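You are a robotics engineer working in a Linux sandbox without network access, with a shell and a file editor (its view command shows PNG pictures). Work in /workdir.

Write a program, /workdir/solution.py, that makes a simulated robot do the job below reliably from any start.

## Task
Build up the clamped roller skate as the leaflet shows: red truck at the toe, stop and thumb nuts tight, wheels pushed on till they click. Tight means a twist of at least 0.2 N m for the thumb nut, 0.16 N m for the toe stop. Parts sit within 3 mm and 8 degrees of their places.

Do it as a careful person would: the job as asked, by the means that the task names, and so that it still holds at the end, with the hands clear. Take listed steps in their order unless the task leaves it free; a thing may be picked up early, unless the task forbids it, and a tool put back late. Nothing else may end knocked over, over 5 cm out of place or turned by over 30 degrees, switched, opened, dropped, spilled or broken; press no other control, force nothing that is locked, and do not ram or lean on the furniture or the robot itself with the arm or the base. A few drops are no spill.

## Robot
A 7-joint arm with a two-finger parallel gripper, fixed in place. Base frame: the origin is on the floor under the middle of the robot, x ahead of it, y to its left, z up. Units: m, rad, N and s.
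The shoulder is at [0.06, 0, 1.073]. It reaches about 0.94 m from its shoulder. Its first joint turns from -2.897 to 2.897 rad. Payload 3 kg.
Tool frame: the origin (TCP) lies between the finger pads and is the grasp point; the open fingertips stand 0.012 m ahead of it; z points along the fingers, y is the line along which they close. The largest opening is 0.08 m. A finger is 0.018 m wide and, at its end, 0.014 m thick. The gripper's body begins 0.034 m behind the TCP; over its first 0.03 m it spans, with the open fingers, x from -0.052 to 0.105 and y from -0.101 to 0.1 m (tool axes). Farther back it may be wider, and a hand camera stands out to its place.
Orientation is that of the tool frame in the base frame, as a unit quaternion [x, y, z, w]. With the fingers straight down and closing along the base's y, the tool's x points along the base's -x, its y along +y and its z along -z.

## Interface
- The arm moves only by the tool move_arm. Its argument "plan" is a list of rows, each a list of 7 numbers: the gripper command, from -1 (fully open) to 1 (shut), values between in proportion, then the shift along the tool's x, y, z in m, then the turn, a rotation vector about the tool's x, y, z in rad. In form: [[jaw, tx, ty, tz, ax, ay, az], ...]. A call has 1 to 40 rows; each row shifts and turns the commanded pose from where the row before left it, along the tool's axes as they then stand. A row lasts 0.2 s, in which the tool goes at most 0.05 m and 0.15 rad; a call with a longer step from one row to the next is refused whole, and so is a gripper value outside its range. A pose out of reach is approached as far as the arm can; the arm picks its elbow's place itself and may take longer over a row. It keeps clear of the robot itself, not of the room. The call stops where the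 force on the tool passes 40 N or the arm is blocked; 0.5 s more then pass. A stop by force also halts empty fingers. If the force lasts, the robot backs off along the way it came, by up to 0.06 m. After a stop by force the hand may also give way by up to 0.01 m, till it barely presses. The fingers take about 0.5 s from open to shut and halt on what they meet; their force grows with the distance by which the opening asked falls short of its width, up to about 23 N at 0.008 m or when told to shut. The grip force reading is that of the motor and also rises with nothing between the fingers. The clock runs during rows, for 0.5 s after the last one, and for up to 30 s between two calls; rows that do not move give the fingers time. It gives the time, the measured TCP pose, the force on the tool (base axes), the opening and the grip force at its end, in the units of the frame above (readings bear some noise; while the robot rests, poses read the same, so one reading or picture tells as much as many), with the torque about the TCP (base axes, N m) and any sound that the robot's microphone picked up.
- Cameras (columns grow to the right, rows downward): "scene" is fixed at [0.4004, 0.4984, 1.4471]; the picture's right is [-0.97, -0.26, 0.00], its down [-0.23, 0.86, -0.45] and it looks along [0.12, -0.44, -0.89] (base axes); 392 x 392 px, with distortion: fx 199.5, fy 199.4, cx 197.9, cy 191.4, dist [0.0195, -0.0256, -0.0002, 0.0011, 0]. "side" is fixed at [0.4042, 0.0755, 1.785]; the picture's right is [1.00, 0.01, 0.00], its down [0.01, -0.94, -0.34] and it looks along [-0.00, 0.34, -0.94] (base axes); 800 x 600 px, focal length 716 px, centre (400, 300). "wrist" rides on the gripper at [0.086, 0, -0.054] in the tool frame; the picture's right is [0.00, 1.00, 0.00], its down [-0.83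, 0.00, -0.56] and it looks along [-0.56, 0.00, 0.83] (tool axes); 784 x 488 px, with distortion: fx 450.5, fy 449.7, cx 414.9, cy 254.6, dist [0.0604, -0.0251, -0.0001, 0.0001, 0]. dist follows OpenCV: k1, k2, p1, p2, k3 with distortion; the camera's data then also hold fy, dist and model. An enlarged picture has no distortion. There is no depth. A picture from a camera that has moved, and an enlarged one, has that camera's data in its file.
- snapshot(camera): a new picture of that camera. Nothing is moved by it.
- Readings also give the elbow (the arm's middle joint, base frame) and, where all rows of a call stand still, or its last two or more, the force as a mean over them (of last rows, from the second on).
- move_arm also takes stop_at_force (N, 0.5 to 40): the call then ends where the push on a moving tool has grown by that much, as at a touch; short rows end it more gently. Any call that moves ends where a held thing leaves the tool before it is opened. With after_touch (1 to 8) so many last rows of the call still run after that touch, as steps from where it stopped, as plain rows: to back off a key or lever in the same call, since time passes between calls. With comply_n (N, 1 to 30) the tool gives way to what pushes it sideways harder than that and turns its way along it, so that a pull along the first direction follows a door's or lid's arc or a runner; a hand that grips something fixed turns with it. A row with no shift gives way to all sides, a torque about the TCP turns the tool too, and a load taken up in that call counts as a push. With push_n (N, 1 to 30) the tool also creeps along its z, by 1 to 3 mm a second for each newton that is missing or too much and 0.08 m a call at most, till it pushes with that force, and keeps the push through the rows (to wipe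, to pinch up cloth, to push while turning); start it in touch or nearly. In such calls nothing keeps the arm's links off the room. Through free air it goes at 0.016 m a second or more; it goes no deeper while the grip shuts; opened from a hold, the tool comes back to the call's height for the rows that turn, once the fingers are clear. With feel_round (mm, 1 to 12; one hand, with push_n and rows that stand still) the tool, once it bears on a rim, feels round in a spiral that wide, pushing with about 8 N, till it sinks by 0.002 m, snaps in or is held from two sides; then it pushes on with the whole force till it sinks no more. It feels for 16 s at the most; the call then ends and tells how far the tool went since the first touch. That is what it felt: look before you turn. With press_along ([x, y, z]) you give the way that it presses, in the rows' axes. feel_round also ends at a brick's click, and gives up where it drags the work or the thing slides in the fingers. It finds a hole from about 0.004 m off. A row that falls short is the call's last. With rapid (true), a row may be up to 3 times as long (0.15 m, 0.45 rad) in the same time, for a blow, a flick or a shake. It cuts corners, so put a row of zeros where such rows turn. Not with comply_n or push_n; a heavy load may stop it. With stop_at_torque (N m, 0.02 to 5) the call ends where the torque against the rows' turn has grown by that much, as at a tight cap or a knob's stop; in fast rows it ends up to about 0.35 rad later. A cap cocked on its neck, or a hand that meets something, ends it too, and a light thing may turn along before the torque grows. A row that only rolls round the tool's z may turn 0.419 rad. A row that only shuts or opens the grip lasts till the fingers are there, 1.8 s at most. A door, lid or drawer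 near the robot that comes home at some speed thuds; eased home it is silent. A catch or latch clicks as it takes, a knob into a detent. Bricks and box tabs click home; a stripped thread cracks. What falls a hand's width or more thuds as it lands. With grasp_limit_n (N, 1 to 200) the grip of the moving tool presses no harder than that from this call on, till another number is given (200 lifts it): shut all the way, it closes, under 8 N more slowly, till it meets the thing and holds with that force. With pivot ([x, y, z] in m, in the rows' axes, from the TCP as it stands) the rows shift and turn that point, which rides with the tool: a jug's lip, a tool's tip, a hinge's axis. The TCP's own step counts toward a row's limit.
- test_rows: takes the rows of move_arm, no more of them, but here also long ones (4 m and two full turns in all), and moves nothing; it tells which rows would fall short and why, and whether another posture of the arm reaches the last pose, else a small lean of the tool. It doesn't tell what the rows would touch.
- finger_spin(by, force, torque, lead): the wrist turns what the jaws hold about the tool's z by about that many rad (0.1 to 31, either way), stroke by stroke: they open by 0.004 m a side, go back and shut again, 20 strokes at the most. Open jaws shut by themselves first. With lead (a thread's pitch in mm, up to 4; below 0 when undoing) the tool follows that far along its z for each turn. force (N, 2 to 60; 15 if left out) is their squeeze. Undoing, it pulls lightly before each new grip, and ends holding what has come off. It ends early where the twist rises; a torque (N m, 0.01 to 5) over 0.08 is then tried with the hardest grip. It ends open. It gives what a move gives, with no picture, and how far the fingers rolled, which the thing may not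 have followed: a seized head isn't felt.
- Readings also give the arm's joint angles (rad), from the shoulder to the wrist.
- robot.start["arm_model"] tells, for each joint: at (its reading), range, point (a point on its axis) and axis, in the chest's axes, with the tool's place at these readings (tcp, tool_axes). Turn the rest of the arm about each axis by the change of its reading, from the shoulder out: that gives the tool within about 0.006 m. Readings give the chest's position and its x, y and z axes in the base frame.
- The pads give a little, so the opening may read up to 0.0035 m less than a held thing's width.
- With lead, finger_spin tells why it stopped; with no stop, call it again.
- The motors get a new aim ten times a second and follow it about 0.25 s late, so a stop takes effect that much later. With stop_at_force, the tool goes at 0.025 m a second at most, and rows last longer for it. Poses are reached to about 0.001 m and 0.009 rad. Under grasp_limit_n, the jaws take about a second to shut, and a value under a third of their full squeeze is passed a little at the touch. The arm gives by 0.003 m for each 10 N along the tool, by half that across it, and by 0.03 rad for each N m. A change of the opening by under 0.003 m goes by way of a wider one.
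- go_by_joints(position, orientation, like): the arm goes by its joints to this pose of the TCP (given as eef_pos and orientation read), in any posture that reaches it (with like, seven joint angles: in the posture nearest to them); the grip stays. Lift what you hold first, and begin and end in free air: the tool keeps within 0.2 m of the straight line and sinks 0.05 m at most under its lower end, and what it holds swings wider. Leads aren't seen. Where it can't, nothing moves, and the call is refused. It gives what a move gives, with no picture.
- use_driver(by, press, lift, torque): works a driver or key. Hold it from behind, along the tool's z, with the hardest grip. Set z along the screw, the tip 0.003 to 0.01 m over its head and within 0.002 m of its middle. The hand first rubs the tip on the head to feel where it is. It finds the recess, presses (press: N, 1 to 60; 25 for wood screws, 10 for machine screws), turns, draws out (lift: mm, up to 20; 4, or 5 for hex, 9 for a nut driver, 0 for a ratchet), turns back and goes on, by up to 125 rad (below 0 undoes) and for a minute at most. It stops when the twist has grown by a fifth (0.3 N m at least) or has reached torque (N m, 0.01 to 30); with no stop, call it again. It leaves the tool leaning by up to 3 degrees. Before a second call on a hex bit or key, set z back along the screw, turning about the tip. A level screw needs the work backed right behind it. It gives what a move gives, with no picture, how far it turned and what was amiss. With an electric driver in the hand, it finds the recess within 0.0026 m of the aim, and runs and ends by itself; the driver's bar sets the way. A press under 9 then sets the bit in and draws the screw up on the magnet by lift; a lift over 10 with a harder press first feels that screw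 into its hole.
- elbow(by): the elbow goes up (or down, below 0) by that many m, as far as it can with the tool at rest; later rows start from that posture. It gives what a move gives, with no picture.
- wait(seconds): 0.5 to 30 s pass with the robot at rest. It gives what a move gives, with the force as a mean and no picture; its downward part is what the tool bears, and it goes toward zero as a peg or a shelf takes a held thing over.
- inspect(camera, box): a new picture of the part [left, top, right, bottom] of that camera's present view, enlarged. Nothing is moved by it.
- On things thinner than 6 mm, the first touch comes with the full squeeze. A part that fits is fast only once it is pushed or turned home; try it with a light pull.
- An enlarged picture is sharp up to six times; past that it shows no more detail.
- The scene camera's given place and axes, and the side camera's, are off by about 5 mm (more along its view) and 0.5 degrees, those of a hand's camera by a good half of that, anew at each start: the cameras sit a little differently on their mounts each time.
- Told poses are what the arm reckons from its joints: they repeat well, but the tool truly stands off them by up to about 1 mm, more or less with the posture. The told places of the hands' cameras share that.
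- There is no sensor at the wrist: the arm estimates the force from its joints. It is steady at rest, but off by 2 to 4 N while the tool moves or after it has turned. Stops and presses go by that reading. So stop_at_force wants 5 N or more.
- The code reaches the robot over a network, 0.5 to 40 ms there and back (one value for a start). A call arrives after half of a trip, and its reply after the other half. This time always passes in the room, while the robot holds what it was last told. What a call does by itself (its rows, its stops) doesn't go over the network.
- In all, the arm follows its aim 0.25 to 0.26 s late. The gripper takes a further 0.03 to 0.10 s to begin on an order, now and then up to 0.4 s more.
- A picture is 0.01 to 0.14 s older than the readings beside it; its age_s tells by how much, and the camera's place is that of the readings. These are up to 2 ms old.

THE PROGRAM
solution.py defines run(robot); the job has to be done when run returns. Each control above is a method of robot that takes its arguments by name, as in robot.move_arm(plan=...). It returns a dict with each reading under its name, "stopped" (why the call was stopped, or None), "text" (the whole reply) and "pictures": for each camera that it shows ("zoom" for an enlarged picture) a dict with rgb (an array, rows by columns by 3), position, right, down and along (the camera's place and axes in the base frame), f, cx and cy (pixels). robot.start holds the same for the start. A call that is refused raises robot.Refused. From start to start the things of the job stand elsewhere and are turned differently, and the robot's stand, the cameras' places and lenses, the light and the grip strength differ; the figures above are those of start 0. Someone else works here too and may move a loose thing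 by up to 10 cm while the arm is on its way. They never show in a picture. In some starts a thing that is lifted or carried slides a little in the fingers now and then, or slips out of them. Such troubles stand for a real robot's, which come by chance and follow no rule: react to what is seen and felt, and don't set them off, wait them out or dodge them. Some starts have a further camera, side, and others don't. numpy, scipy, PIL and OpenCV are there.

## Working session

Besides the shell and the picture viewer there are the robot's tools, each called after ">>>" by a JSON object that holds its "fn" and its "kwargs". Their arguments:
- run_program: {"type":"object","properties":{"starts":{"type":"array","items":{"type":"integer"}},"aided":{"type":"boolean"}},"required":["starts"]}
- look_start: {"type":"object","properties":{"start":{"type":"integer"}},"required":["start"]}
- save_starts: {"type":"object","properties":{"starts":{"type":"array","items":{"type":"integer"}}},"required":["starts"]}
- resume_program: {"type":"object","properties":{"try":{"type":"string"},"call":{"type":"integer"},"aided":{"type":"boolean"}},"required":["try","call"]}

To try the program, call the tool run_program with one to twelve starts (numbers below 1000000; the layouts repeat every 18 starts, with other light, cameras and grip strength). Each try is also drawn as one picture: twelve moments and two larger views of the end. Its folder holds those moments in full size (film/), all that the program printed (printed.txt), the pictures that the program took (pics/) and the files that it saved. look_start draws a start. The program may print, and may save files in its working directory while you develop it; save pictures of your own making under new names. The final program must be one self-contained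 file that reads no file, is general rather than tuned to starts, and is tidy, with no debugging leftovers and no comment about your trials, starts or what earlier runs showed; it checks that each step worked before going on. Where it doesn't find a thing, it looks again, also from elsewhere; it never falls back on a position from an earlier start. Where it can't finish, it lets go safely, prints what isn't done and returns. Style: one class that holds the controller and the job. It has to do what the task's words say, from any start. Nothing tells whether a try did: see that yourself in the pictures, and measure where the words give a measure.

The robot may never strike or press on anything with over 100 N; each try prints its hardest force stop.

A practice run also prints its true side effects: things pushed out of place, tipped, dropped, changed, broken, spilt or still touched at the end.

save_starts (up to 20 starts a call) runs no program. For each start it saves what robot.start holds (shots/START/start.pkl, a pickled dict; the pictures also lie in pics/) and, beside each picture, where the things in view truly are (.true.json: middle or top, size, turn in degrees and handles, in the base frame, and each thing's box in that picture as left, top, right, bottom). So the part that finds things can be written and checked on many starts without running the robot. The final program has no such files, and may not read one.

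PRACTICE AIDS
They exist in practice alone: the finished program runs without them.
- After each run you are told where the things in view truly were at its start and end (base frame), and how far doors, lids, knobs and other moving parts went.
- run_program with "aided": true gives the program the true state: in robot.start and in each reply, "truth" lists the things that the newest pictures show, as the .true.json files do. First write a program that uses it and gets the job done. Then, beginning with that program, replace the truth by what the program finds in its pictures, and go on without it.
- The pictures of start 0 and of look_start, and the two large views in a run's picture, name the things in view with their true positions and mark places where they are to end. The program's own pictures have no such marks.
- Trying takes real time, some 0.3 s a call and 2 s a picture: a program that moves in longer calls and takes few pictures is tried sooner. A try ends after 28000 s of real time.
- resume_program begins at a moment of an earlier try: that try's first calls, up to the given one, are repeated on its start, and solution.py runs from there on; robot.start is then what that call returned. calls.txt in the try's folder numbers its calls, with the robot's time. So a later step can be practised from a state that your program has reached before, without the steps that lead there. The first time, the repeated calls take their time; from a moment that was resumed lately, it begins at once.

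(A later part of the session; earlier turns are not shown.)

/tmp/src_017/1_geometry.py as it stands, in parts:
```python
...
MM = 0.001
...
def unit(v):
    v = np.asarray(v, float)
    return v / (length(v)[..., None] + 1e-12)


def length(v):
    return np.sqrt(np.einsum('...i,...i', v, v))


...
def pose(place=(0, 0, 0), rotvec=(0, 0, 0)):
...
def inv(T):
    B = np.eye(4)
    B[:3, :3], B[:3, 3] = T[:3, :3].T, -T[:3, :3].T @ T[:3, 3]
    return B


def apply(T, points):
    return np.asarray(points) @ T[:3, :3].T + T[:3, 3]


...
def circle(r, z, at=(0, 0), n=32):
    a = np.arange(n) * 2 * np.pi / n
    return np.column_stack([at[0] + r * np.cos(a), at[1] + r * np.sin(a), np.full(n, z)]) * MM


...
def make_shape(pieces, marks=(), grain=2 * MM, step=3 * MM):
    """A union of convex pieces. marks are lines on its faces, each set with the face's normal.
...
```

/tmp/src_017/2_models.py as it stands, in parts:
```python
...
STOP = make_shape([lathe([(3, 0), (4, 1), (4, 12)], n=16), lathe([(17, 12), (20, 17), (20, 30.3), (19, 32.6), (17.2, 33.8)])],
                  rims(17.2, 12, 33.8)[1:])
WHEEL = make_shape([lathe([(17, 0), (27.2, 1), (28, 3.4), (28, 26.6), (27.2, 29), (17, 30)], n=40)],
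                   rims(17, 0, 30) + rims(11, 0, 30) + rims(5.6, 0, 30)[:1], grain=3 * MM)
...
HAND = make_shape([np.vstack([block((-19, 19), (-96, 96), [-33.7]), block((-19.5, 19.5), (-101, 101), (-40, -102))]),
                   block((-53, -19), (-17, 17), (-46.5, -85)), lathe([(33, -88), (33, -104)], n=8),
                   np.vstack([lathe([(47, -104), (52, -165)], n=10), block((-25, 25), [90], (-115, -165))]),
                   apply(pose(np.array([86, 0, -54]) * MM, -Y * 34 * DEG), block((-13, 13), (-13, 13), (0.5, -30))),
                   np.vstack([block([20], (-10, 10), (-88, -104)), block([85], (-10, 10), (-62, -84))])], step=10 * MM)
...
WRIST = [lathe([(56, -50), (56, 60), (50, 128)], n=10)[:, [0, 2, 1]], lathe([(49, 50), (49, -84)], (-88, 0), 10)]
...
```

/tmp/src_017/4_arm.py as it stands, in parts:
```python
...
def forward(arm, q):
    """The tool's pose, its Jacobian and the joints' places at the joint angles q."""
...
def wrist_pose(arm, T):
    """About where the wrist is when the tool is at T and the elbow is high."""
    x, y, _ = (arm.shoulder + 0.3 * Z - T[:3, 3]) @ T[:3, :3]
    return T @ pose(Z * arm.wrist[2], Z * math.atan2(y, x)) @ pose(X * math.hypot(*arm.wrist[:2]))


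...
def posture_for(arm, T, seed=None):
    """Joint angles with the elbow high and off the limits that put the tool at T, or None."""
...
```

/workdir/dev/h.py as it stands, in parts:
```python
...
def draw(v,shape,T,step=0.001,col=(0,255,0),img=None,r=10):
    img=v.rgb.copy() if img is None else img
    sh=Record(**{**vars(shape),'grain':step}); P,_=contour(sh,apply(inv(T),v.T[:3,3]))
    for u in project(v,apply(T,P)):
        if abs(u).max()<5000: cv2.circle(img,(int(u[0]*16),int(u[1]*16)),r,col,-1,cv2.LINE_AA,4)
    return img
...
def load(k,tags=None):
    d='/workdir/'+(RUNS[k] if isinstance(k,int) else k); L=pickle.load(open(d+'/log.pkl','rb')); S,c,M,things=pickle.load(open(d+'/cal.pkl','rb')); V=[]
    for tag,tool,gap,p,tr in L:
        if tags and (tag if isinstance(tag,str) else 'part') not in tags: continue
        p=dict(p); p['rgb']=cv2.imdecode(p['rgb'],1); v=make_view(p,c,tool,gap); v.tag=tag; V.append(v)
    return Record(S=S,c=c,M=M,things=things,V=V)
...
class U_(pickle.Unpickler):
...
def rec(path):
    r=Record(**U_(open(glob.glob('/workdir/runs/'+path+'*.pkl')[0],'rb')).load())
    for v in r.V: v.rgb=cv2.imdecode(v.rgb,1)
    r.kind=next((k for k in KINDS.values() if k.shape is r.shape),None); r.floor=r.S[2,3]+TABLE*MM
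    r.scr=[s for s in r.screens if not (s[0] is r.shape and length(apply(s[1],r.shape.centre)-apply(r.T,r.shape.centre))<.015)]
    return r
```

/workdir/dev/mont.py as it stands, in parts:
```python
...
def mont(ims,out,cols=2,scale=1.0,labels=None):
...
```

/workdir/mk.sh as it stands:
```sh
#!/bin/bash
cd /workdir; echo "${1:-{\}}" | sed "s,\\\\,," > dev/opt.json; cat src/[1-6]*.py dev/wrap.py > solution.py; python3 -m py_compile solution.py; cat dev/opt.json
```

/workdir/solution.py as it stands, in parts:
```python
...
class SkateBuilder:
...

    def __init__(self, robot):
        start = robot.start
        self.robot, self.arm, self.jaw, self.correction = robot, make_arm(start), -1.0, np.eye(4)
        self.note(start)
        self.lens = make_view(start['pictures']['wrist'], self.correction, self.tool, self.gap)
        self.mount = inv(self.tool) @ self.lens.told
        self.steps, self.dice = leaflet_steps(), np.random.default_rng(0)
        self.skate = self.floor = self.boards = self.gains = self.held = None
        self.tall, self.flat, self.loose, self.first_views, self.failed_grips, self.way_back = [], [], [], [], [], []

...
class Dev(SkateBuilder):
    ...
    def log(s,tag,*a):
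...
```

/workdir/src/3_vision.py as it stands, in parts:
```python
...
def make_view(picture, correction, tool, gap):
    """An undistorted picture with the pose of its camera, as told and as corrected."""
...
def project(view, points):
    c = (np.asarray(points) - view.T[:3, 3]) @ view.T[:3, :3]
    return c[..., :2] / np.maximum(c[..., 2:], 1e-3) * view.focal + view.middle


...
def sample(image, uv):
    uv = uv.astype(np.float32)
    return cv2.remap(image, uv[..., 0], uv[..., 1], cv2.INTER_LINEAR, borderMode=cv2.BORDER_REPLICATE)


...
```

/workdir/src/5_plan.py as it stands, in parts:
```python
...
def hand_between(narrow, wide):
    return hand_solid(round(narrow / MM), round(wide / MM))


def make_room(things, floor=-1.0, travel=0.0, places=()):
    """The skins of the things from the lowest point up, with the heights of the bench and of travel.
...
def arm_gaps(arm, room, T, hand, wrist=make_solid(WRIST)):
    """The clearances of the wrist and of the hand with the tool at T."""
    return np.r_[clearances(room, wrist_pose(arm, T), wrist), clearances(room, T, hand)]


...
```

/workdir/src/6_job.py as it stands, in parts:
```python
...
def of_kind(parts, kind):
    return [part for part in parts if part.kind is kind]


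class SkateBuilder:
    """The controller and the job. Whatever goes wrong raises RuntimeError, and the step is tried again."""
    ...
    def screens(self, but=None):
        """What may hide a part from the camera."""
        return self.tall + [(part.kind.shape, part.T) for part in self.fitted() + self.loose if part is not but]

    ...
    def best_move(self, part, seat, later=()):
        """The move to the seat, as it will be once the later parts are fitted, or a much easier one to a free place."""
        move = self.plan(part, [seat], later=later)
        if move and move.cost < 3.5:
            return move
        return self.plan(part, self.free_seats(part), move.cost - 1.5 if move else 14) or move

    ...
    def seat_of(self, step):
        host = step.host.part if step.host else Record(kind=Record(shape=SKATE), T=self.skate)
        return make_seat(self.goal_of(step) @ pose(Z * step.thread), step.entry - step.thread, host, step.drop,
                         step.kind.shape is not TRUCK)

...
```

```bash
cd /workdir; cat > final.sh <<'E'
#!/bin/bash
cd /workdir; cat src/[1-6]*.py | grep -v "self\.log(" | python3 -c "
import sys,re
s=sys.stdin.read(); s=re.sub(r'\n{4,}','\n\n\n',s); open('solution.py','w').write(s)"; python3 -m py_compile solution.py; wc -l solution.py
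python3 - <<'P'
import ast,re
s=open('/workdir/solution.py').read(); t=ast.parse(s)
names=set()
for n in t.body:
    if isinstance(n,(ast.FunctionDef,ast.ClassDef)): names.add(n.name)
    if isinstance(n,ast.ClassDef): names|={m.name for m in n.body if isinstance(m,ast.FunctionDef)}
    if isinstance(n,ast.Assign): names|={x.id for k in n.targets for x in ast.walk(k) if isinstance(x,ast.Name)}
    if isinstance(n,(ast.Import,ast.ImportFrom)): names|={(a.asname or a.name) for a in n.names}
print('unused:',[n for n in names if len(re.findall(r'\b'+n+r'\b',s))<2 and n not in('run','__init__')])
print('longest line',max(map(len,s.split('\n'))))
P
E
chmod +x final.sh; ./final.sh; awk '/== 14/,/== 15/' runs/019_start3603/log.txt | head -70; awk '/== 15/,/== 16/' runs/019_start3604/log.txt | head -60
```

```text
1643 solution.py
unused: []
longest line 135
== 14 wheel on the red truck call 677 t=1528 cpu=83
  086 locate WHEEL s0.61 c0.91 d[0.  0.6 0. ] r179
  pick wheel at [-126. -153.  -93.] t89 c0.6 lean 2/5 [8, 90, 0, 0, 8, 0]
  087 pregrasp WHEEL s0.80 c0.00 d[ 0.4  0.2 -0.5] r[0. 0. 0.]
  gap 54.6 of 56.0
  088 inhand WHEEL s0.65 c0.00 d[-1.3  0.2 -1.4] r[0.  0.6 0.2]
  089 host TRUCK s0.16 c0.00 d[-0.5 -0.3  0. ] r[-0.1 -0.2 -0. ]
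    #704 move_arm row 8: F grew 
  blocked 21.7 21.0
  felt 20.6 2.1
  090 inhand WHEEL s0.66 c0.00 d[0.1 0.1 0.2] r[-0.  -0.1  0.1]
  091 host TRUCK s0.49 c0.00 d[-0.7 -0.4  0. ] r[-0.3 -0.4 -0.4]
    #714 move_arm row 7: F grew 
  blocked 20.5 21.0
  felt 20.3 1.9
  092 inhand WHEEL s0.64 c0.00 d[ 0.3  0.2 -0. ] r[0. 0. 0.]
  093 host TRUCK s0.52 c0.00 d[-0.6 -0.3  0. ] r[-0.3 -0.4 -0.4]
    #724 move_arm row 6: F grew 
  blocked 20.3 21.0
  felt 20.1 1.7
  094 inhand WHEEL s0.64 c0.00 d[-0.  -0.3  0. ] r[-0.2  0.  -0.2]
  095 host TRUCK s0.54 c0.00 d[-0.9 -0.2 -0. ] r[-0.3 -0.3 -0.5]
    #734 move_arm row 7: F grew 
  blocked 20.4 21.0
  felt 20.2 1.5
  096 inhand WHEEL s0.66 c0.00 d[ 0.1  0.1 -0. ] r[ 0.2 -0.   0.1]
  097 host TRUCK s0.22 c0.00 d[-0.9 -0.  -0. ] r[-0.1 -0.3 -0.5]
    #744 move_arm row 7: F grew 
  blocked 20.8 21.0
  felt 20.4 1.6
  098 inhand WHEEL s0.66 c0.00 d[-0.3 -0.2 -0.1] r[-0.1  0.1  0.2]
  099 host TRUCK s0.17 c0.00 d[-0.7 -0.3 -0. ] r[ 0.1 -0.3 -0.2]
    #751 move_arm row 9: F grew 
  blocked 20.4 21.0
  felt 20.3 1.5
!! #754 the wheel does not go on
  100 inhand WHEEL s0.73 c0.00 d[-0.1  0.1  0.1] r[0.1 0.1 0.2]
  entered 0.8 0.0
== 14 wheel on the red truck call 769 t=1741 cpu=87
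  101 check WHEEL s0.10 c0.00 d[0.  0.8 1.1] r[ 1.6  0.5 -0.2]
  survey 3+14 in 15 calls; low: 
  102 locate WHEEL s0.80 c0.87 d[ 0.2 -0.  -0.3] r180
  pick wheel at [-43. 148. -94.] t90 c0.6 lean 7/2 [120, -90, 0, 0, 7, 0]
  103 pregrasp WHEEL s0.81 c0.00 d[ 0.  -0.4  0. ] r[0. 0. 0.]
  gap 55.0 of 56.0
  104 inhand WHEEL s0.75 c0.00 d[-1.4 -1.3 -0.3] r[ 0.4 -0.4  0.1]
  105 host TRUCK s0.00 c0.00 d[0. 0. 0.] r[0. 0. 0.]
    #812 move_arm row 9: F grew 
  entered 1.3 0.0
    #814 move_arm row 10: F grew snap
  push 0.3
    #816 move_arm row 4: F grew 
  gave 0.1
  106 check WHEEL s0.76 c0.80 d[-1.1  1.5  0.2] r[-1.1 -0.6  0.7]
== 15 wheel on the silver truck call 825 t=1838 cpu=90
== 15 wheel on the silver truck call 646 t=1631 cpu=88
  088 locate WHEEL s0.75 c0.86 d[ 0.3  0.  -0.4] r0
  pick wheel at [-130. -274.  -94.] t90 c0.5 lean 2/6 [353, -90, 0, 0, 8, 0]
  089 pregrasp WHEEL s0.86 c0.00 d[-0.  -0.3  0.2] r[0. 0. 0.]
  gap 54.3 of 56.0
  090 inhand WHEEL s0.78 c0.00 d[-3.4  0.2 -1.1] r[-0.2  0.  -1.5]
  091 host TRUCK s0.00 c0.00 d[0. 0. 0.] r[0. 0. 0.]
  092 inhand WHEEL s0.78 c0.00 d[ 0.1 -0.2  0.2] r[0.2 0.  0.4]
  093 host TRUCK s0.00 c0.00 d[0. 0. 0.] r[0. 0. 0.]
    #675 move_arm row 8: F grew 
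  blocked 20.8 21.0
  felt 20.6 1.3
  094 inhand WHEEL s0.78 c0.00 d[ 0.2  0.  -0.4] r[-0.1 -0.1 -0. ]
  095 host TRUCK s0.00 c0.00 d[0. 0. 0.] r[0. 0. 0.]
    #685 move_arm row 6: F grew 
  blocked 20.3 21.0
  felt 20.1 1.8
  096 inhand WHEEL s0.77 c0.00 d[0.1 0.  0.2] r[ 0.1  0.  -0. ]
  097 host TRUCK s0.00 c0.00 d[0. 0. 0.] r[0. 0. 0.]
    #695 move_arm row 5: F grew 
  blocked 20.3 21.0
  felt 20.1 2.6
  098 inhand WHEEL s0.78 c0.00 d[-0.6 -0.   0.1] r[-0.   0.  -0.2]
  099 host TRUCK s0.00 c0.00 d[0. 0. 0.] r[0. 0. 0.]
    #705 move_arm row 6: F grew 
  blocked 20.2 21.0
  felt 20.0 2.6
  100 inhand WHEEL s0.78 c0.00 d[ 0.4 -0.1  0.1] r[0.  0.1 0.3]
  101 host TRUCK s0.00 c0.00 d[0. 0. 0.] r[0. 0. 0.]
    #715 move_arm row 5: F grew 
  blocked 20.5 21.0
  felt 20.4 0.9
!! #718 the wheel does not go on
  102 inhand WHEEL s0.82 c0.00 d[-0.1  0.2  0.3] r[ 0.  -0.1 -0.3]
  entered 0.5 0.0
== 15 wheel on the silver truck call 732 t=1821 cpu=90
  103 check WHEEL s0.15 c0.00 d[-0.7 -0.1  0.6] r[-2.3  1.5  0.6]
  survey 2+15 in 15 calls; low: 
  104 locate WHEEL s0.72 c0.83 d[ 0.3  0.7 -0. ] r180
  pick wheel at [-54. 206. -93.] t90 c0.5 lean 1/0 [180, -90, 0, 0, 7, 0]
  105 pregrasp WHEEL s0.84 c0.00 d[ 0.1 -0.  -0.4] r[0. 0. 0.]
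  gap 54.5 of 56.0
  106 inhand WHEEL s0.76 c0.00 d[ 0.4 -0.7 -0.1] r[ 0.5  0.1 -0.2]
  107 host TRUCK s0.00 c0.00 d[0. 0. 0.] r[0. 0. 0.]
    #777 move_arm  snap
  entered 0.3 0.0
    #778 move_arm row 7: F grew 
  push 0.1
    #780 move_arm row 4: F grew pop
  gave 1.4
    #781 move_arm  snap
  108 check WHEEL s0.73 c0.85 d[-0.1  0.3  0.2] r[-0.4  0.  -1.1]
== 16 wheel on the silver truck call 789 t=1912 cpu=95
```

```bash
cd /workdir; cat dev/mont.py; python3 - <<'E'
import cv2,glob,numpy as np
def g(p): return cv2.imread(glob.glob(p+'*.jpg')[0])
a=[g('runs/019_start3603/086'),np.hstack([g('runs/019_start3603/088'),g('runs/019_start3603/091')]),np.hstack([g('runs/019_start3603/104'),g('runs/019_start3604/090')]),g('runs/019_start3604/088')]
cv2.imwrite('/tmp/a.jpg',np.vstack(a))
E
```

```text
import sys,pickle,numpy as np
from PIL import Image, ImageDraw
def mont(ims,out,cols=2,scale=1.0,labels=None):
    ims=[Image.fromarray(i) if isinstance(i,np.ndarray) else (Image.open(i) if isinstance(i,str) else i) for i in ims]
    if scale!=1: ims=[i.resize((int(i.width*scale),int(i.height*scale)),Image.LANCZOS) for i in ims]
    w=max(i.width for i in ims);h=max(i.height for i in ims)
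    W=Image.new('RGB',(w*cols,h*((len(ims)+cols-1)//cols)))
    for j,i in enumerate(ims):
        W.paste(i,((j%cols)*w,(j//cols)*h))
        if labels: ImageDraw.Draw(W).text(((j%cols)*w+3,(j//cols)*h+3),str(labels[j]),fill=(0,255,0))
    W.save(out)
if __name__=='__main__':
    L=pickle.load(open(sys.argv[1]+'/log.pkl','rb'))
    idx=[int(x) for x in sys.argv[2].split(',')]
    mont([L[i][3]['rgb'] for i in idx],'/workdir/pics/a.png',int(sys.argv[3]) if len(sys.argv)>3 else 2,float(sys.argv[4]) if len(sys.argv)>4 else 1,idx)
```

View /tmp/a.jpg

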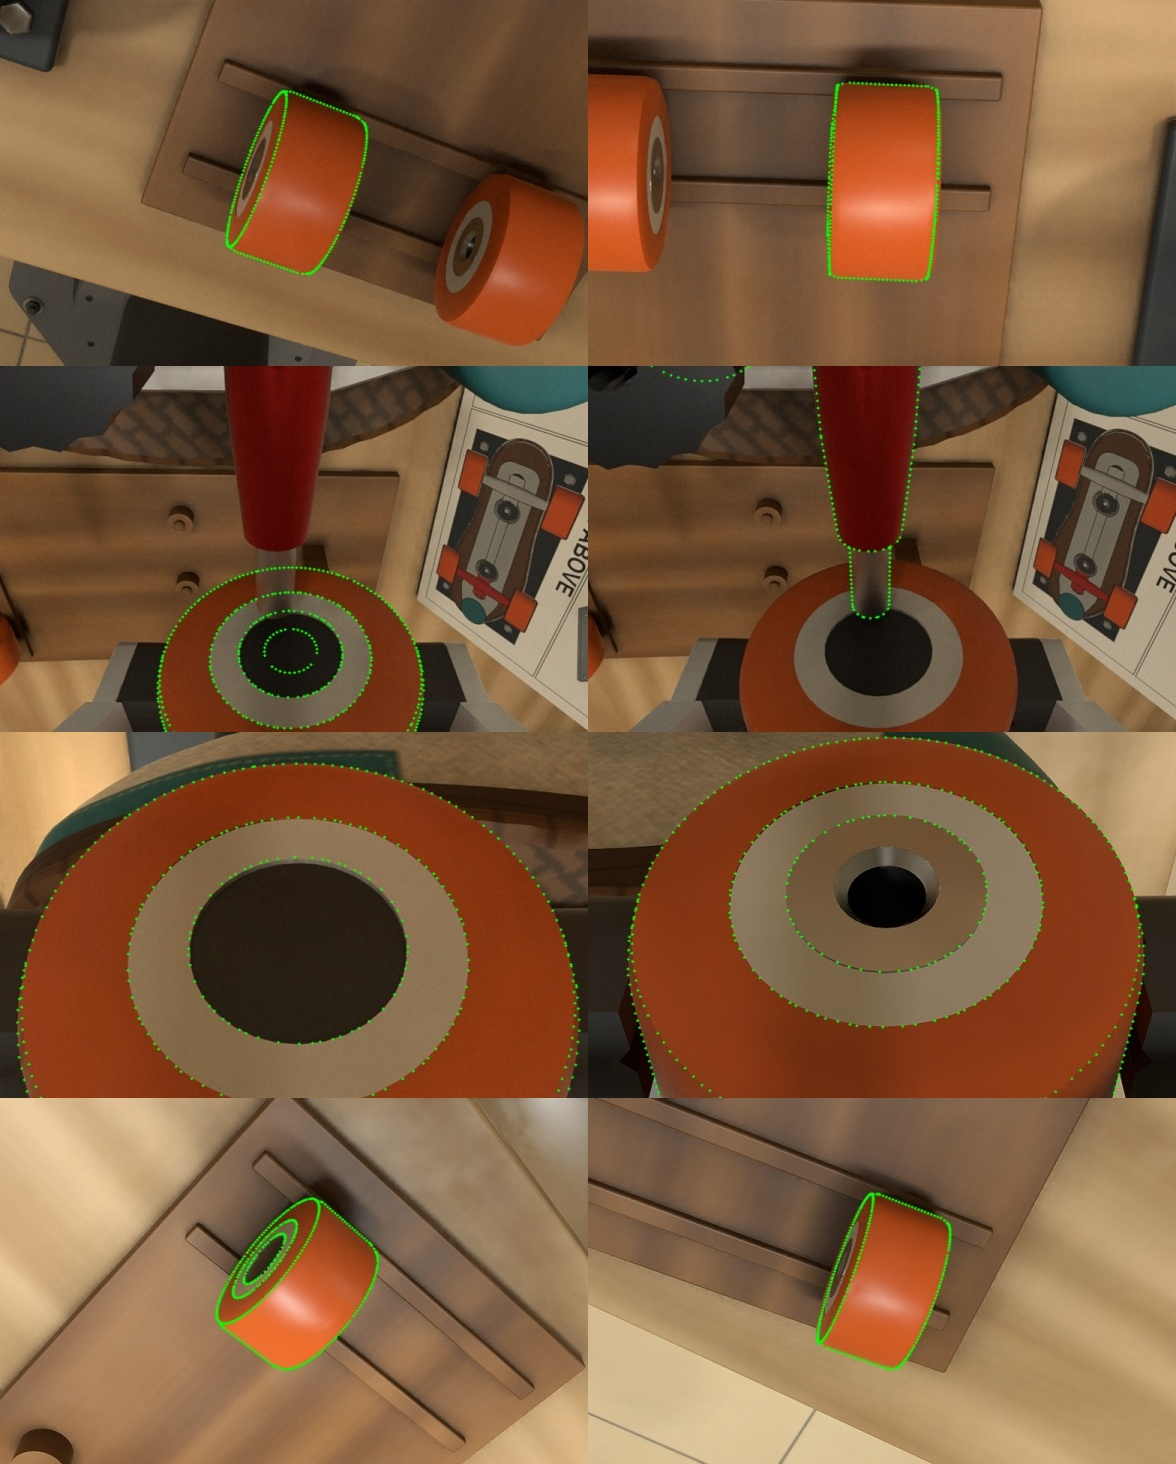

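```bash
cd /workdir; cat > dev/wh.py <<'E'
from h import *
import re
for d in sorted(glob.glob('/workdir/runs/01[89]_*')):
    if not os.path.exists(d+'/log.txt'): continue
    out=[]
    for l in open(d+'/log.txt'):
        m=re.match(r'\s+(\d+) (locate|inhand|check) WHEEL s(\S+)',l)
        if not m or float(m[3])<.3: continue
        r=rec(os.path.basename(d)+'/'+m[1]); s=[]
        for view,(z,sign) in product(r.V,((0,-1),(30,1))):
            facing=unit(apply(inv(r.T),view.T[:3,3])-Z*z*MM)[2]*sign
            hub,rim=(np.median(sample(view.rgb,project(view,apply(r.T,circle(q,z)))[None])) for q in (8.5,14))
            if facing>.2: s.append(f'{"+-"[sign<0]}{facing:.2f}:{hub/(rim+1):.2f}')
        out.append(m[2][0]+' '.join(s))
    print(os.path.basename(d),' | '.join(out))
E
python3 dev/wh.py; grep -c snap runs/01[89]_*/log.txt; grep -c pop runs/01[89]_*/log.txt; grep -B6 -A1 "cannot get" runs/019_start3603/log.txt; sed -n '69,73p;302,306p' runs/019_start3603/calls.txt | cut -c1-330
```

```text
019_start13 l-0.31:0.51 | i+0.79:0.23 | c+0.39:0.31 | l+0.42:0.30 -0.34:0.43 | i-0.78:0.60 | c-0.39:0.52 +0.40:0.33 | l-0.28:0.51 +0.39:0.32 | i+0.80:0.25 | c+0.39:0.34 | l+0.40:0.28 -0.42:0.48 | i-0.79:0.83 | c-0.40:0.74 +0.36:0.31
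019_start3600 l | i+0.79:0.25 | c+0.40:0.32 | l+0.44:0.23 -0.39:0.43 | i+0.81:0.26 | c+0.42:0.34 -0.36:0.39 | l+0.32:0.41 -0.39:0.47 | i-0.80:0.83 | c+0.59:0.25 | l+0.34:0.31 -0.22:0.53 | i-0.80:0.90 | c-0.40:0.73 +0.40:0.30
019_start3601 l+0.36:0.29 -0.25:0.50 | i-0.74:0.81 | c+0.56:0.25 | l+0.42:0.30 -0.41:0.50 | i-0.76:0.67 | c-0.37:0.41 +0.34:0.36 | l-0.26:0.45 | i-0.75:0.58 | c+0.56:0.29 | l+0.36:0.30 -0.40:0.53 | i-0.75:0.81 | c-0.37:0.76 +0.40:0.29
019_start3602 l-0.38:0.51 +0.29:0.32 | i+0.80:0.23 | c+0.41:0.31 | l+0.43:0.23 -0.42:0.54 | i-0.80:0.82 | c-0.40:0.49 +0.40:0.35 | l-0.42:0.54 +0.43:0.29 | i+0.79:0.24 | c+0.39:0.33 | l+0.30:0.33 | i+0.79:0.22 | c+0.42:0.28 -0.34:0.72
019_start3603 l+0.27:0.35 | i-0.79:0.90 | c+0.58:0.23 | l | i-0.79:0.21 | i-0.79:0.21 | i-0.79:0.22 | i-0.79:0.21 | i-0.79:0.22 | i-0.79:0.21 | i-0.80:0.22 | l-0.27:0.54 | i+0.80:0.26 | c+0.42:0.32 -0.34:0.37 | l+0.25:0.38 | i-0.80:0.76 | c+0.58:0.27 | l+0.43:0.26 -0.41:0.51 | i-0.79:0.98 | c-0.39:0.70 +0.35:0.29
019_start3604 l+0.28:0.45 | i-0.74:0.78 | i-0.75:0.77 | c+0.57:0.30 | l+0.41:0.26 -0.41:0.53 | i-0.73:1.06 | i-0.71:1.13 | i-0.71:1.16 | c-0.38:0.53 +0.37:0.37 | l+0.27:0.45 | i+0.75:0.74 | i+0.75:0.74 | i+0.75:0.74 | i+0.75:0.74 | i+0.75:0.74 | i+0.75:0.73 | i+0.75:1.00 | l-0.21:0.48 +0.31:0.34 | i+0.76:0.25 | c+0.38:0.39 | l+0.40:0.33 -0.32:0.54 | i-0.72:0.83 | i-0.72:0.84 | c-0.38:0.65 +0.37:0.34
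runs/019_start13/log.txt:5
runs/019_start3600/log.txt:4
runs/019_start3601/log.txt:4
runs/019_start3602/log.txt:5
runs/019_start3603/log.txt:4
runs/019_start3604/log.txt:6
runs/019_start13/log.txt:1
runs/019_start3600/log.txt:0
runs/019_start3601/log.txt:0
runs/019_start3602/log.txt:1
runs/019_start3603/log.txt:0
runs/019_start3604/log.txt:2
  entered 0.3 0.0
== 0 toe stop call 57 t=111 cpu=27
  004 locate STOP s0.81 c0.86 d[ 0.3  0.2 12.3] r178
  pick toe stop at [  53. -269. -102.] t96 c3.1 lean 31/66 [7, -66, 0, 0, 7, 0]
  005 pregrasp STOP s0.55 c0.00 d[-0.5  0.2  0.4] r[0. 0. 0.]
  gap 38.2 of 40.0
!! #71 the arm cannot get there
  006 inhand STOP s0.41 c0.00 d[ 0.6 -0.4  0.1] r[ 0.6 -0.2 -0.2]
--
  034 check BARREL s0.82 c0.92 d[0.5 0.3 1.2] r[0.3 0.1 0.5]
== 5 red truck at the toe call 288 t=600 cpu=48
  035 locate TRUCK s0.52 c0.77 d[-0.3  0.1  0.5] r1
  pick red truck at [ 104.  -99. -114.] t30 c3.2 lean 25/33 [-90, -24, 4, -39, -24, 8, 0]
  036 pregrasp TRUCK s0.55 c0.00 d[ 0.  -0.5 -1. ] r[0. 0. 0.]
  gap 12.9 of 13.9
!! #304 the arm cannot get there
  037 inhand TRUCK s0.59 c0.00 d[ 0.  -0.6  1.1] r[-1.3  1.5 -0.1]
69 141.6 s move_arm
70 144.4 s move_arm
71 146.4 s go_by_joints
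72 150.2 s move_arm
73 150.2 s inspect
302 636.2 s move_arm
303 643.9 s go_by_joints
304 647.6 s move_arm
305 647.7 s inspect
306 648.6 s move_arm
```

```bash
cd /workdir; grep -B14 -A6 "#324" runs/019_start3601/log.txt | cut -c1-150; sed -n '318,327p' runs/019_start3601/calls.txt; grep -B12 -A14 "not tight" runs/019_start3601/log.txt | cut -c1-150; grep -B8 -A22 "short" runs/019_start3600/log.txt | cut -c1-150
```

```text
  pick yellow cushion at [-118.   71. -120.] t32 c4.6 lean 14/19 [90, 19, 10, 0, 7, 5]
  037 pregrasp CONE s0.79 c0.00 d[ 1.8 -1.  -0.2] r[0. 0. 0.]
  gap 21.4 of 24.0
  038 inhand CONE s0.63 c0.00 d[ 0.5 -0.6  1.4] r[13.4 -6.2 -5.3]
  039 host SKATE s0.46 c0.00 d[-0.4 -0.4  0.3] r[-0.  -0.1  0.1]
  040 inhand CONE s0.69 c0.00 d[ 0.   0.2 -0.2] r[-0.7 -0.7 -0.1]
  041 host SKATE s0.43 c0.00 d[-0.4  0.3  0.3] r[ 0.1  0.  -0.2]
    #317 move_arm row 9: F grew 
  blocked 26.2 27.5
    #319 move_arm row 5: it sank and bears again, or is held from tw 
  felt 0.8 3.6
  entered 0.8 6.4
    #321 move_arm row 4: F grew 
  gave 0.1
    #324 move_arm row 1: F passed its limit at 40 N (the readings ar 
  042 check CONE s0.75 c0.72 d[-0.3  0.3  1.7] r[ 1.3  4.  -0.1]
== 8 yellow cushion at the heel call 330 t=656 cpu=53
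  043 locate CONE s0.54 c0.94 d[1.2 0.  0.8] r2
  pick yellow cushion at [ 132.  201. -116.] t2 c1.0 lean 1/1 [256, -1, 8, 0, 5, 0]
  044 pregrasp CONE s0.88 c0.00 d[ 1.1 -0.7 -0.5] r[0. 0. 0.]
  gap 20.7 of 24.0
318 636.2 s move_arm
319 642.4 s move_arm
320 643.1 s move_arm
321 644.5 s move_arm
322 645.2 s move_arm
323 645.9 s move_arm
324 646.7 s move_arm
325 648.5 s move_arm
326 649.9 s move_arm
327 653.4 s go_by_joints
  061 host SKATE s0.59 c0.00 d[-0.2 -0.2 -0.2] r[ 0.   0.1 -0. ]
  entered 0.7 0.0
    #471 finger_spin the twist at the wrist rose to the torque asked fo 
  062 check NUT s0.56 c0.90 d[ 0.2 -0.1  0.9] r[ 0.6 -0.3  0.1]
== 12 thumb nut at the heel call 477 t=1032 cpu=62
  063 locate NUT s0.54 c0.89 d[-0.2  0.1  1. ] r3
  pick thumb nut at [ -21.  328. -122.] t0 c0.3 lean 1/1 [3, -1, 3, 0, 5, 0]
  064 pregrasp NUT s0.48 c0.00 d[ 1.5  0.5 -0.1] r[0. 0. 0.]
  gap 25.5 of 26.4
  065 inhand NUT s0.51 c0.00 d[ 1.1  0.1 -1. ] r[0.1 0.9 0.1]
  066 host SKATE s0.50 c0.00 d[ 0.7 -0.3 -0.2] r[-0.  -0.1 -0. ]
  entered -1.1 0.0
!! #526 the thumb nut is not tight: it keeps turning
== 12 thumb nut at the heel call 526 t=1396 cpu=64
  067 check NUT s0.47 c0.95 d[-0.3  0.2  0.8] r[-0.6 -0.3 -0.6]
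  survey 4+13 in 15 calls; low: 
    #553 finger_spin the twist at the wrist rose to the torque asked fo 
  068 check NUT s0.50 c0.97 d[0.1 0.2 0.5] r[ 0.1 -1.  -0.8]
== 13 wheel on the red truck call 559 t=1498 cpu=68
  069 locate WHEEL s0.67 c0.81 d[-0.3 -0.4 -0. ] r0
  pick wheel at [-125.  165.  -94.] t90 c0.3 lean 1/1 [30, 90, 0, 0, 7, 0]
  070 pregrasp WHEEL s0.85 c0.00 d[ 1.2  0.4 -0.8] r[0. 0. 0.]
  gap 54.6 of 56.0
  071 inhand WHEEL s0.65 c0.00 d[ 0.4  0.5 -0.3] r[ 0.3 -0.3  0.1]
  072 host TRUCK s0.33 c0.00 d[ 0.5  0.  -0. ] r[-0.3  0.3 -0.2]
  entered 2.0 0.0
    #586 move_arm row 8: F grew snap
    #238 move_arm row 4: F grew 
  gave 0.9
  032 check TRUCK s0.43 c0.78 d[ 0.5 -0.   2.1] r[1.1 3.3 0.2]
== 6 silver truck at the heel call 247 t=532 cpu=31
  033 locate TRUCK s0.60 c0.75 d[-1.  -0.3  0.1] r0
  pick silver truck at [ 106.  110. -113.] t30 c1.3 lean 15/18 [-90, -7, 5, -27, -17, 7, 0]
  034 pregrasp TRUCK s0.54 c0.00 d[-0.4  0.5 -0.3] r[0. 0. 0.]
    #256 move_arm row 28: F grew 
  short 15.3
!! #256 the way to the silver truck is blocked
== 6 silver truck at the heel call 258 t=559 cpu=33
  035 check TRUCK s0.15 c0.33 d[0.  0.2 9.5] r[-0.2 -1.2 -0.8]
  survey 11+6 in 15 calls; low: thum[-93, -280, -117]0.51
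  036 locate TRUCK s0.63 c0.72 d[-0.8 -0.3  0.1] r1
  pick silver truck at [ 106.  110. -113.] t30 c2.5 lean 22/17 [-90, -12, 6, -18, -11, 8, 0]
  037 pregrasp TRUCK s0.58 c0.00 d[ 0.   0.9 -0.3] r[0. 0. 0.]
    #291 move_arm row 3: F grew 
!! #291 stopped in row 3: the force on the tool changed by as much as was aske
  038 inhand TRUCK s0.59 c0.00 d[-1.4 -0.7 -0.2] r[-4.1  2.2  0.7]
  entered 0.6 0.0
== 6 silver truck at the heel call 306 t=649 cpu=41
  039 check TRUCK s0.14 c0.38 d[ 0.1 -0.1 34.2] r[ 0.2 -0.5 -0.2]
  survey 11+6 in 15 calls; low: 
  040 locate TRUCK s0.54 c0.63 d[ 0.2 -0.6  0.7] r1
  pick silver truck at [ -42.  205. -108.] t21 c0.6 lean 12/9 [-90, 0, 6, -19, -9, 7, 0]
  041 pregrasp TRUCK s0.55 c0.00 d[ 0.   0.5 -0.6] r[0. 0. 0.]
  gap 15.5 of 15.9
  042 inhand TRUCK s0.59 c0.00 d[-0.4  0.8  0.2] r[-0.1  0.5 -0.5]
  043 host SKATE s0.58 c0.00 d[0.3 0.7 0.5] r[ 0.1 -0.  -0.1]
  entered 0.7 0.0
    #349 move_arm row 4: F grew 
```

```bash
cd /workdir; cat >> dev/h.py <<'E'
def state(run,n):
    J=SkateBuilder.__new__(SkateBuilder); vars(J).update(U_(open(f'/workdir/runs/{run}/state{n}.pkl','rb')).load()); return J
def nearest(J,T,hand,but):
    out=[]
    for sh,P in [*J.flat,*J.screens(but)]:
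        room=make_room([(sh,P)]); g=arm_gaps(J.arm,room,T,hand)
        if g.min()<.0099: out.append((next(k for k,v in globals().items() if v is sh and k.isupper()),(g*1000).round(1).tolist()))
    return out
E
cat > dev/rp.py <<'E'
from h import *
for n,k in ((247,'033'),(258,'036')):
    J=state('019_start3600',n); r=rec('019_start3600/'+k); st=J.steps[6]
    part=of_kind(J.loose,st.kind)[0]; part.T=r.T; J.tool=r.V[-1].tool
    m=J.best_move(part,J.seat_of(st)); print(m.values.round(),m.cost,m.gaps*1000)
    print((inv(J.skate)@m.T).round(3)); print([(apply(inv(J.skate),T[:3,3])*1000).round().tolist() for T in m.route])
    for z in (0,.015,.03): print(z,nearest(J,pose(Z*z)@m.T,hand_between(m.gap,m.gap),part))
    q=posture_for(J.arm,m.T); print(q,(apply(inv(J.skate),forward(J.arm,q)[2])*1000).round()[3:],(apply(inv(J.skate),wrist_pose(J.arm,m.T)[:3,3])*1000).round())
    print('leaflet',(inv(J.skate)@J.tall[2][1]).round(3)[:2])
E
python3 dev/rp.py; ls runs/019_start3600/ | grep -v -E "^[0-9]{3}_|state"
```

```text
[-90.  -7.   5. -27. -17.   7.   0.] 1.2757679433063487 [ 8.965 10.     8.36  10.    10.    10.    10.    10.     3.192 10.     4.681 10.   ]
[[-0.976 -0.146 -0.161  0.133]
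 [-0.177  0.964  0.198  0.116]
 [ 0.126  0.222 -0.967 -0.09 ]
 [ 0.     0.     0.     1.   ]]
[[133.0, 116.0, -90.0], [133.0, 116.0, -86.0], [133.0, 116.0, -70.0], [133.0, 116.0, -58.0], [136.0, 118.0, -54.0], [136.0, 118.0, -38.0], [139.0, 121.0, -34.0], [139.0, 121.0, -26.0], [139.0, 121.0, 18.0], [139.0, 121.0, 186.0]]
0 [('BOOT', [10.0, 10.0, 8.9, 10.0, 10.0, 10.0, 10.0, 10.0, 10.0, 10.0, 10.0, 10.0]), ('SKATE', [10.0, 10.0, 7.8, 10.0, 10.0, 10.0, 10.0, 10.0, 10.0, 10.0, 10.0, 10.0]), ('TRUCK', [9.0, 10.0, 10.0, 10.0, 10.0, 10.0, 10.0, 10.0, 10.0, 10.0, 10.0, 10.0])]
0.015 [('BOOT', [10.0, 10.0, 7.0, 10.0, 10.0, 10.0, 10.0, 10.0, 10.0, 10.0, 10.0, 10.0]), ('SKATE', [10.0, 10.0, 5.9, 10.0, 10.0, 10.0, 10.0, 10.0, 10.0, 10.0, 10.0, 10.0])]
0.03 [('BOOT', [10.0, 10.0, 5.1, 10.0, 10.0, 10.0, 10.0, 10.0, 10.0, 10.0, 10.0, 10.0]), ('SKATE', [10.0, 10.0, 4.1, 10.0, 10.0, 10.0, 10.0, 10.0, 10.0, 10.0, 10.0, 10.0]), ('STOP', [10.0, 10.0, 3.3, 10.0, 10.0, 10.0, 10.0, 10.0, 10.0, 10.0, 10.0, 10.0])]
[ 0.846  0.972  0.009  1.315  0.237  1.019 -0.243] [[-264.   57.  315.]
 [  79.   80.  125.]
 [  79.   80.  125.]
 [ 149.   96.    7.]] [ 80.  77. 125.]
leaflet [[ 0.997  0.082  0.     0.237]
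 [-0.082  0.997  0.     0.078]]
[-90. -12.   6. -18. -11.   8.   0.] 2.4971332973884364 [10.    10.     9.356 10.    10.    10.     8.017 10.     2.281 10.     2.541  5.839]
[[-0.955 -0.145 -0.26   0.125]
 [-0.216  0.938  0.271  0.114]
 [ 0.204  0.315 -0.927 -0.089]
 [ 0.     0.     0.     1.   ]]
[[125.0, 114.0, -89.0], [125.0, 114.0, -85.0], [125.0, 114.0, -69.0], [125.0, 114.0, -61.0], [128.0, 117.0, -57.0], [128.0, 117.0, -49.0], [128.0, 117.0, -41.0], [131.0, 119.0, -37.0], [131.0, 119.0, -29.0], [131.0, 119.0, -17.0], [133.0, 122.0, -13.0], [133.0, 122.0, -5.0], [133.0, 122.0, 31.0], [133.0, 122.0, 183.0]]
0 [('BOOT', [10.0, 10.0, 9.4, 10.0, 10.0, 10.0, 8.0, 10.0, 10.0, 10.0, 10.0, 10.0])]
0.015 [('BOOT', [10.0, 10.0, 6.3, 10.0, 10.0, 10.0, 10.0, 10.0, 10.0, 10.0, 10.0, 10.0]), ('SKATE', [10.0, 10.0, 7.6, 10.0, 10.0, 10.0, 10.0, 10.0, 10.0, 10.0, 10.0, 10.0])]
0.03 [('BOOT', [10.0, 10.0, 3.2, 10.0, 10.0, 10.0, 10.0, 10.0, 10.0, 10.0, 10.0, 10.0]), ('SKATE', [10.0, 10.0, 4.5, 10.0, 10.0, 10.0, 10.0, 10.0, 10.0, 10.0, 10.0, 10.0]), ('STOP', [10.0, 10.0, 6.8, 10.0, 10.0, 10.0, 10.0, 10.0, 10.0, 10.0, 10.0, 10.0]), ('TRUCK', [10.0, 10.0, 10.0, 10.0, 10.0, 10.0, 10.0, 9.4, 10.0, 10.0, 10.0, 10.0])]
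[ 0.82   1.017  0.011  1.22   0.298  1.182 -0.301] [[-259.   49.  301.]
 [  94.   64.  128.]
 [  94.   64.  128.]
 [ 150.   87.    4.]] [ 94.  61. 128.]
leaflet [[ 0.997  0.082  0.     0.237]
 [-0.082  0.997  0.     0.078]]
calls.txt
film
film.png
first.pkl
log.txt
pics
printed.txt
solution.py
```

```bash
cd /workdir; cp solution.py /tmp/clean_a.py; cat > solution.py <<'E'
import numpy as np
def run(robot):
    s=robot.start
    for k in ('eef_pos','contact_force','moment','joint angles','elbow','stopped'): print(k,s.get(k))
    r=robot.move_arm(plan=[[-0.25,0,0,0.001,0,0,0]]*5,stop_at_force=12)
    for k in ('eef_pos','contact_force','moment','stopped'): print(k,r.get(k))
    print(r['pictures'].keys())
    r=robot.wait(seconds=0.5); print(r['contact_force'],r['moment'])
    for c in ('scene','side','wrist'):
        try: robot.snapshot(camera=c)
        except Exception as e: print(e)
E
sed -n '250,258p' runs/019_start3600/calls.txt
```

```text
250 538.8 s go_by_joints
251 538.9 s inspect
252 543.5 s go_by_joints
253 544.2 s move_arm
254 547.8 s move_arm
255 547.8 s inspect
256 554.0 s move_arm
257 554.8 s move_arm
258 558.8 s move_arm
```

>>> {"fn": "resume_program", "kwargs": {"try": "019_start3600", "call": 256}}

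```text
start 3600: the program ran to its end; ended at 557 s after 5 calls; force stops 0; side effects: skate stop is still touched; picture: runs/020_start3600/film.png
truly, at the start (base frame, m): cushion washer middle [0.4, 0.502, 0.76], turned -45.0 degrees; blue barrel cushion middle [0.369, 0.269, 0.746], turned 153.0 degrees; silver skate truck middle [0.485, 0.531, 0.757], turned 54.0 degrees; yellow cone cushion middle [0.439, 0.668, 0.752], turned -169.0 degrees; cushion washer middle [0.361, 0.541, 0.76], turned -45.0 degrees; cushion washer middle [0.638, 0.304, 0.76], turned -60.0 degrees; blue barrel cushion middle [0.698, 0.381, 0.752], turned -86.0 degrees; red skate truck middle [0.731, 0.295, 0.771], turned -60.0 degrees; yellow cone cushion middle [0.394, 0.217, 0.746], turned -32.0 degrees; cushion washer middle [0.666, 0.257, 0.76], turned -60.0 degrees; thumb nut middle [0.182, 0.555, 0.748], turned -36.0 degrees; skate wheel middle [0.23, 0.466, 0.776], turned 45.0 degrees; skate wheel middle [0.286, 0.409, 0.776], turned 45.0 degrees; thumb nut middle [0.621, 0.114, 0.753], turned 31.0 degrees; skate wheel middle [0.519, 0.218, 0.776], turned 30.0 degrees; skate wheel middle [0.56, 0.149, 0.776], turned 30.0 degrees
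truly, at the end (base frame, m): cushion washer middle [0.522, 0.411, 0.882], turned -41.0 degrees; blue barrel cushion middle [0.455, 0.345, 0.89], turned 103.0 degrees; silver skate truck middle [0.485, 0.531, 0.757], turned 54.0 degrees; yellow cone cushion middle [0.439, 0.668, 0.752], turned -169.0 degrees; cushion washer middle [0.361, 0.541, 0.76], turned -45.0 degrees; red skate truck middle [0.534, 0.423, 0.899], turned -45.0 degrees; cushion washer middle [0.665, 0.257, 0.76], turned -60.0 degrees; thumb nut middle [0.182, 0.555, 0.748], turned -36.0 degrees; skate wheel middle [0.23, 0.466, 0.776], turned 45.0 degrees; thumb nut middle [0.621, 0.114, 0.753], turned 31.0 degrees; skate wheel middle [0.52, 0.218, 0.776], turned 30.0 degrees; skate wheel middle [0.56, 0.149, 0.776], turned 30.0 degrees; toe stop middle [0.575, 0.465, 0.894], turned 50.0 degrees; parts board middle [0.344, 0.523, 0.759], turned -45.0 degrees; leaflet middle [0.675, 0.663, 0.873], turned -50.0 degrees; yellow lace peg middle [0.238, 0.698, 0.754], turned 135.0 degrees
eef_pos [0.4992, 0.556, 0.7925]
contact_force [-1.9, 3.6, 2.5]
moment [-0.46, -0.32, 0.21]
joint angles [0.829, 0.956, 0.042, 1.3, 0.178, 1.059, -0.216]
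elbow [0.2641, 0.228, 1.188]
stopped stopped in row 28: the force on the tool changed by as much as was asked; the commanded pose now lies on the row's line, as far along as the tool got
eef_pos [0.4993, 0.5556, 0.7911]
contact_force [4.3, 6.8, 3.4]
moment [-0.94, 0.19, 0.67]
stopped None
dict_keys([])
[3.0, 7.7, 3.7] [-1.01, 0.05, 0.64]
```

```bash
cd /workdir; ls runs/020_start3600/pics; cat > dev/ov.py <<'E'
from h import *
import json
from PIL import Image
J=state('019_start3600',247)
f=sorted(glob.glob('/workdir/runs/020_start3600/pics/*.png')); ims=[]
for x in f:
    if 'wrist' in x: continue
    p=json.load(open(x[:-4]+'.json')); print(x,p.keys())
E
python3 dev/ov.py
```

```text
290_scene.json
290_scene.png
291_side.json
291_side.png
292_wrist.json
292_wrist.png
/workdir/runs/020_start3600/pics/290_scene.png dict_keys(['position', 'right', 'down', 'along', 'f', 'cx', 'cy', 'fy', 'dist', 'model', 'age_s'])
/workdir/runs/020_start3600/pics/291_side.png dict_keys(['position', 'right', 'down', 'along', 'f', 'cx', 'cy', 'age_s'])
```

View /workdir/runs/020_start3600/film.png

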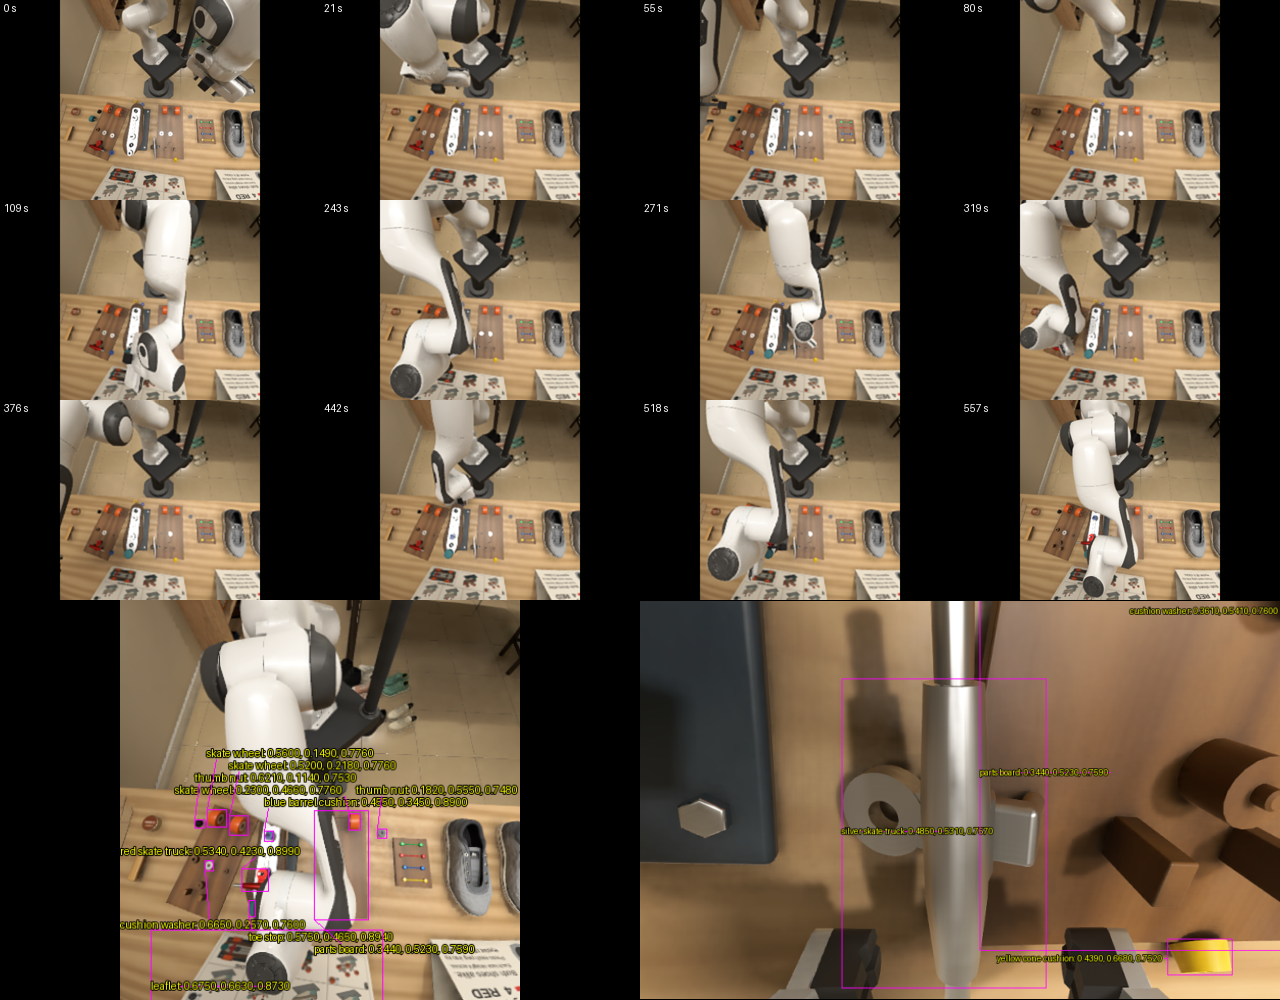

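```bash
cd /workdir; cat > dev/ov.py <<'E'
from h import *
import json
from PIL import Image
J=state('019_start3600',247)
q=np.array([0.829, 0.956, 0.042, 1.3, 0.178, 1.059, -0.216]); T=forward(J.arm,q)[0]; print(T[:3,3]); T[:3,3]=[0.4993, 0.5556, 0.7911]
print((inv(J.skate)@T).round(3)); print(nearest(J,T,hand_between(.03,.03),None))
st=J.steps[0].part; P=apply(inv(T)@st.T,STOP.skin)*1000; print('stop in tool',P.min(0),P.max(0)); k=np.argmin(length(P[:,:2])); print(P[k]); 
ims=[]
for x in sorted(glob.glob('/workdir/runs/020_start3600/pics/*.png')):
    if 'wrist' in x: continue
    p=json.load(open(x[:-4]+'.json')); p['rgb']=np.array(Image.open(x).convert('RGB')); v=make_view(p,np.eye(4),T,.03)
    k=3 if 'side' in x else 6; v.rgb=cv2.resize(v.rgb,None,fx=k,fy=k,interpolation=cv2.INTER_CUBIC); v.focal=v.focal*k; v.middle=(v.middle+.5)*k-.5
    im=draw(v,HAND,T,.003,r=14); im=draw(v,make_shape(WRIST),wrist_pose(J.arm,T),.004,(0,0,255),im,14); im=draw(v,STOP,st.T,.002,(255,0,0),im,14)
    u=project(v,apply(T,[0,0,-.12])).astype(int); ims.append(im[max(0,u[1]-350):u[1]+300,max(0,u[0]-300):u[0]+300])
mont(ims,'/tmp/a.jpg',2)
E
python3 dev/ov.py
```

```text
[0.5   0.556 0.793]
[[-0.971 -0.164 -0.175  0.133]
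 [-0.195  0.965  0.177  0.119]
 [ 0.14   0.206 -0.969 -0.077]
 [ 0.     0.     0.     1.   ]]
[('TRUCK', [10.0, 10.0, 10.0, 10.0, 10.0, 10.0, 10.0, 10.0, 10.0, 10.0, 3.2, 10.0])]
stop in tool [  28.365 -111.367 -138.382] [  69.893  -69.461 -100.549]
[  38.614  -72.755 -128.84 ]
```

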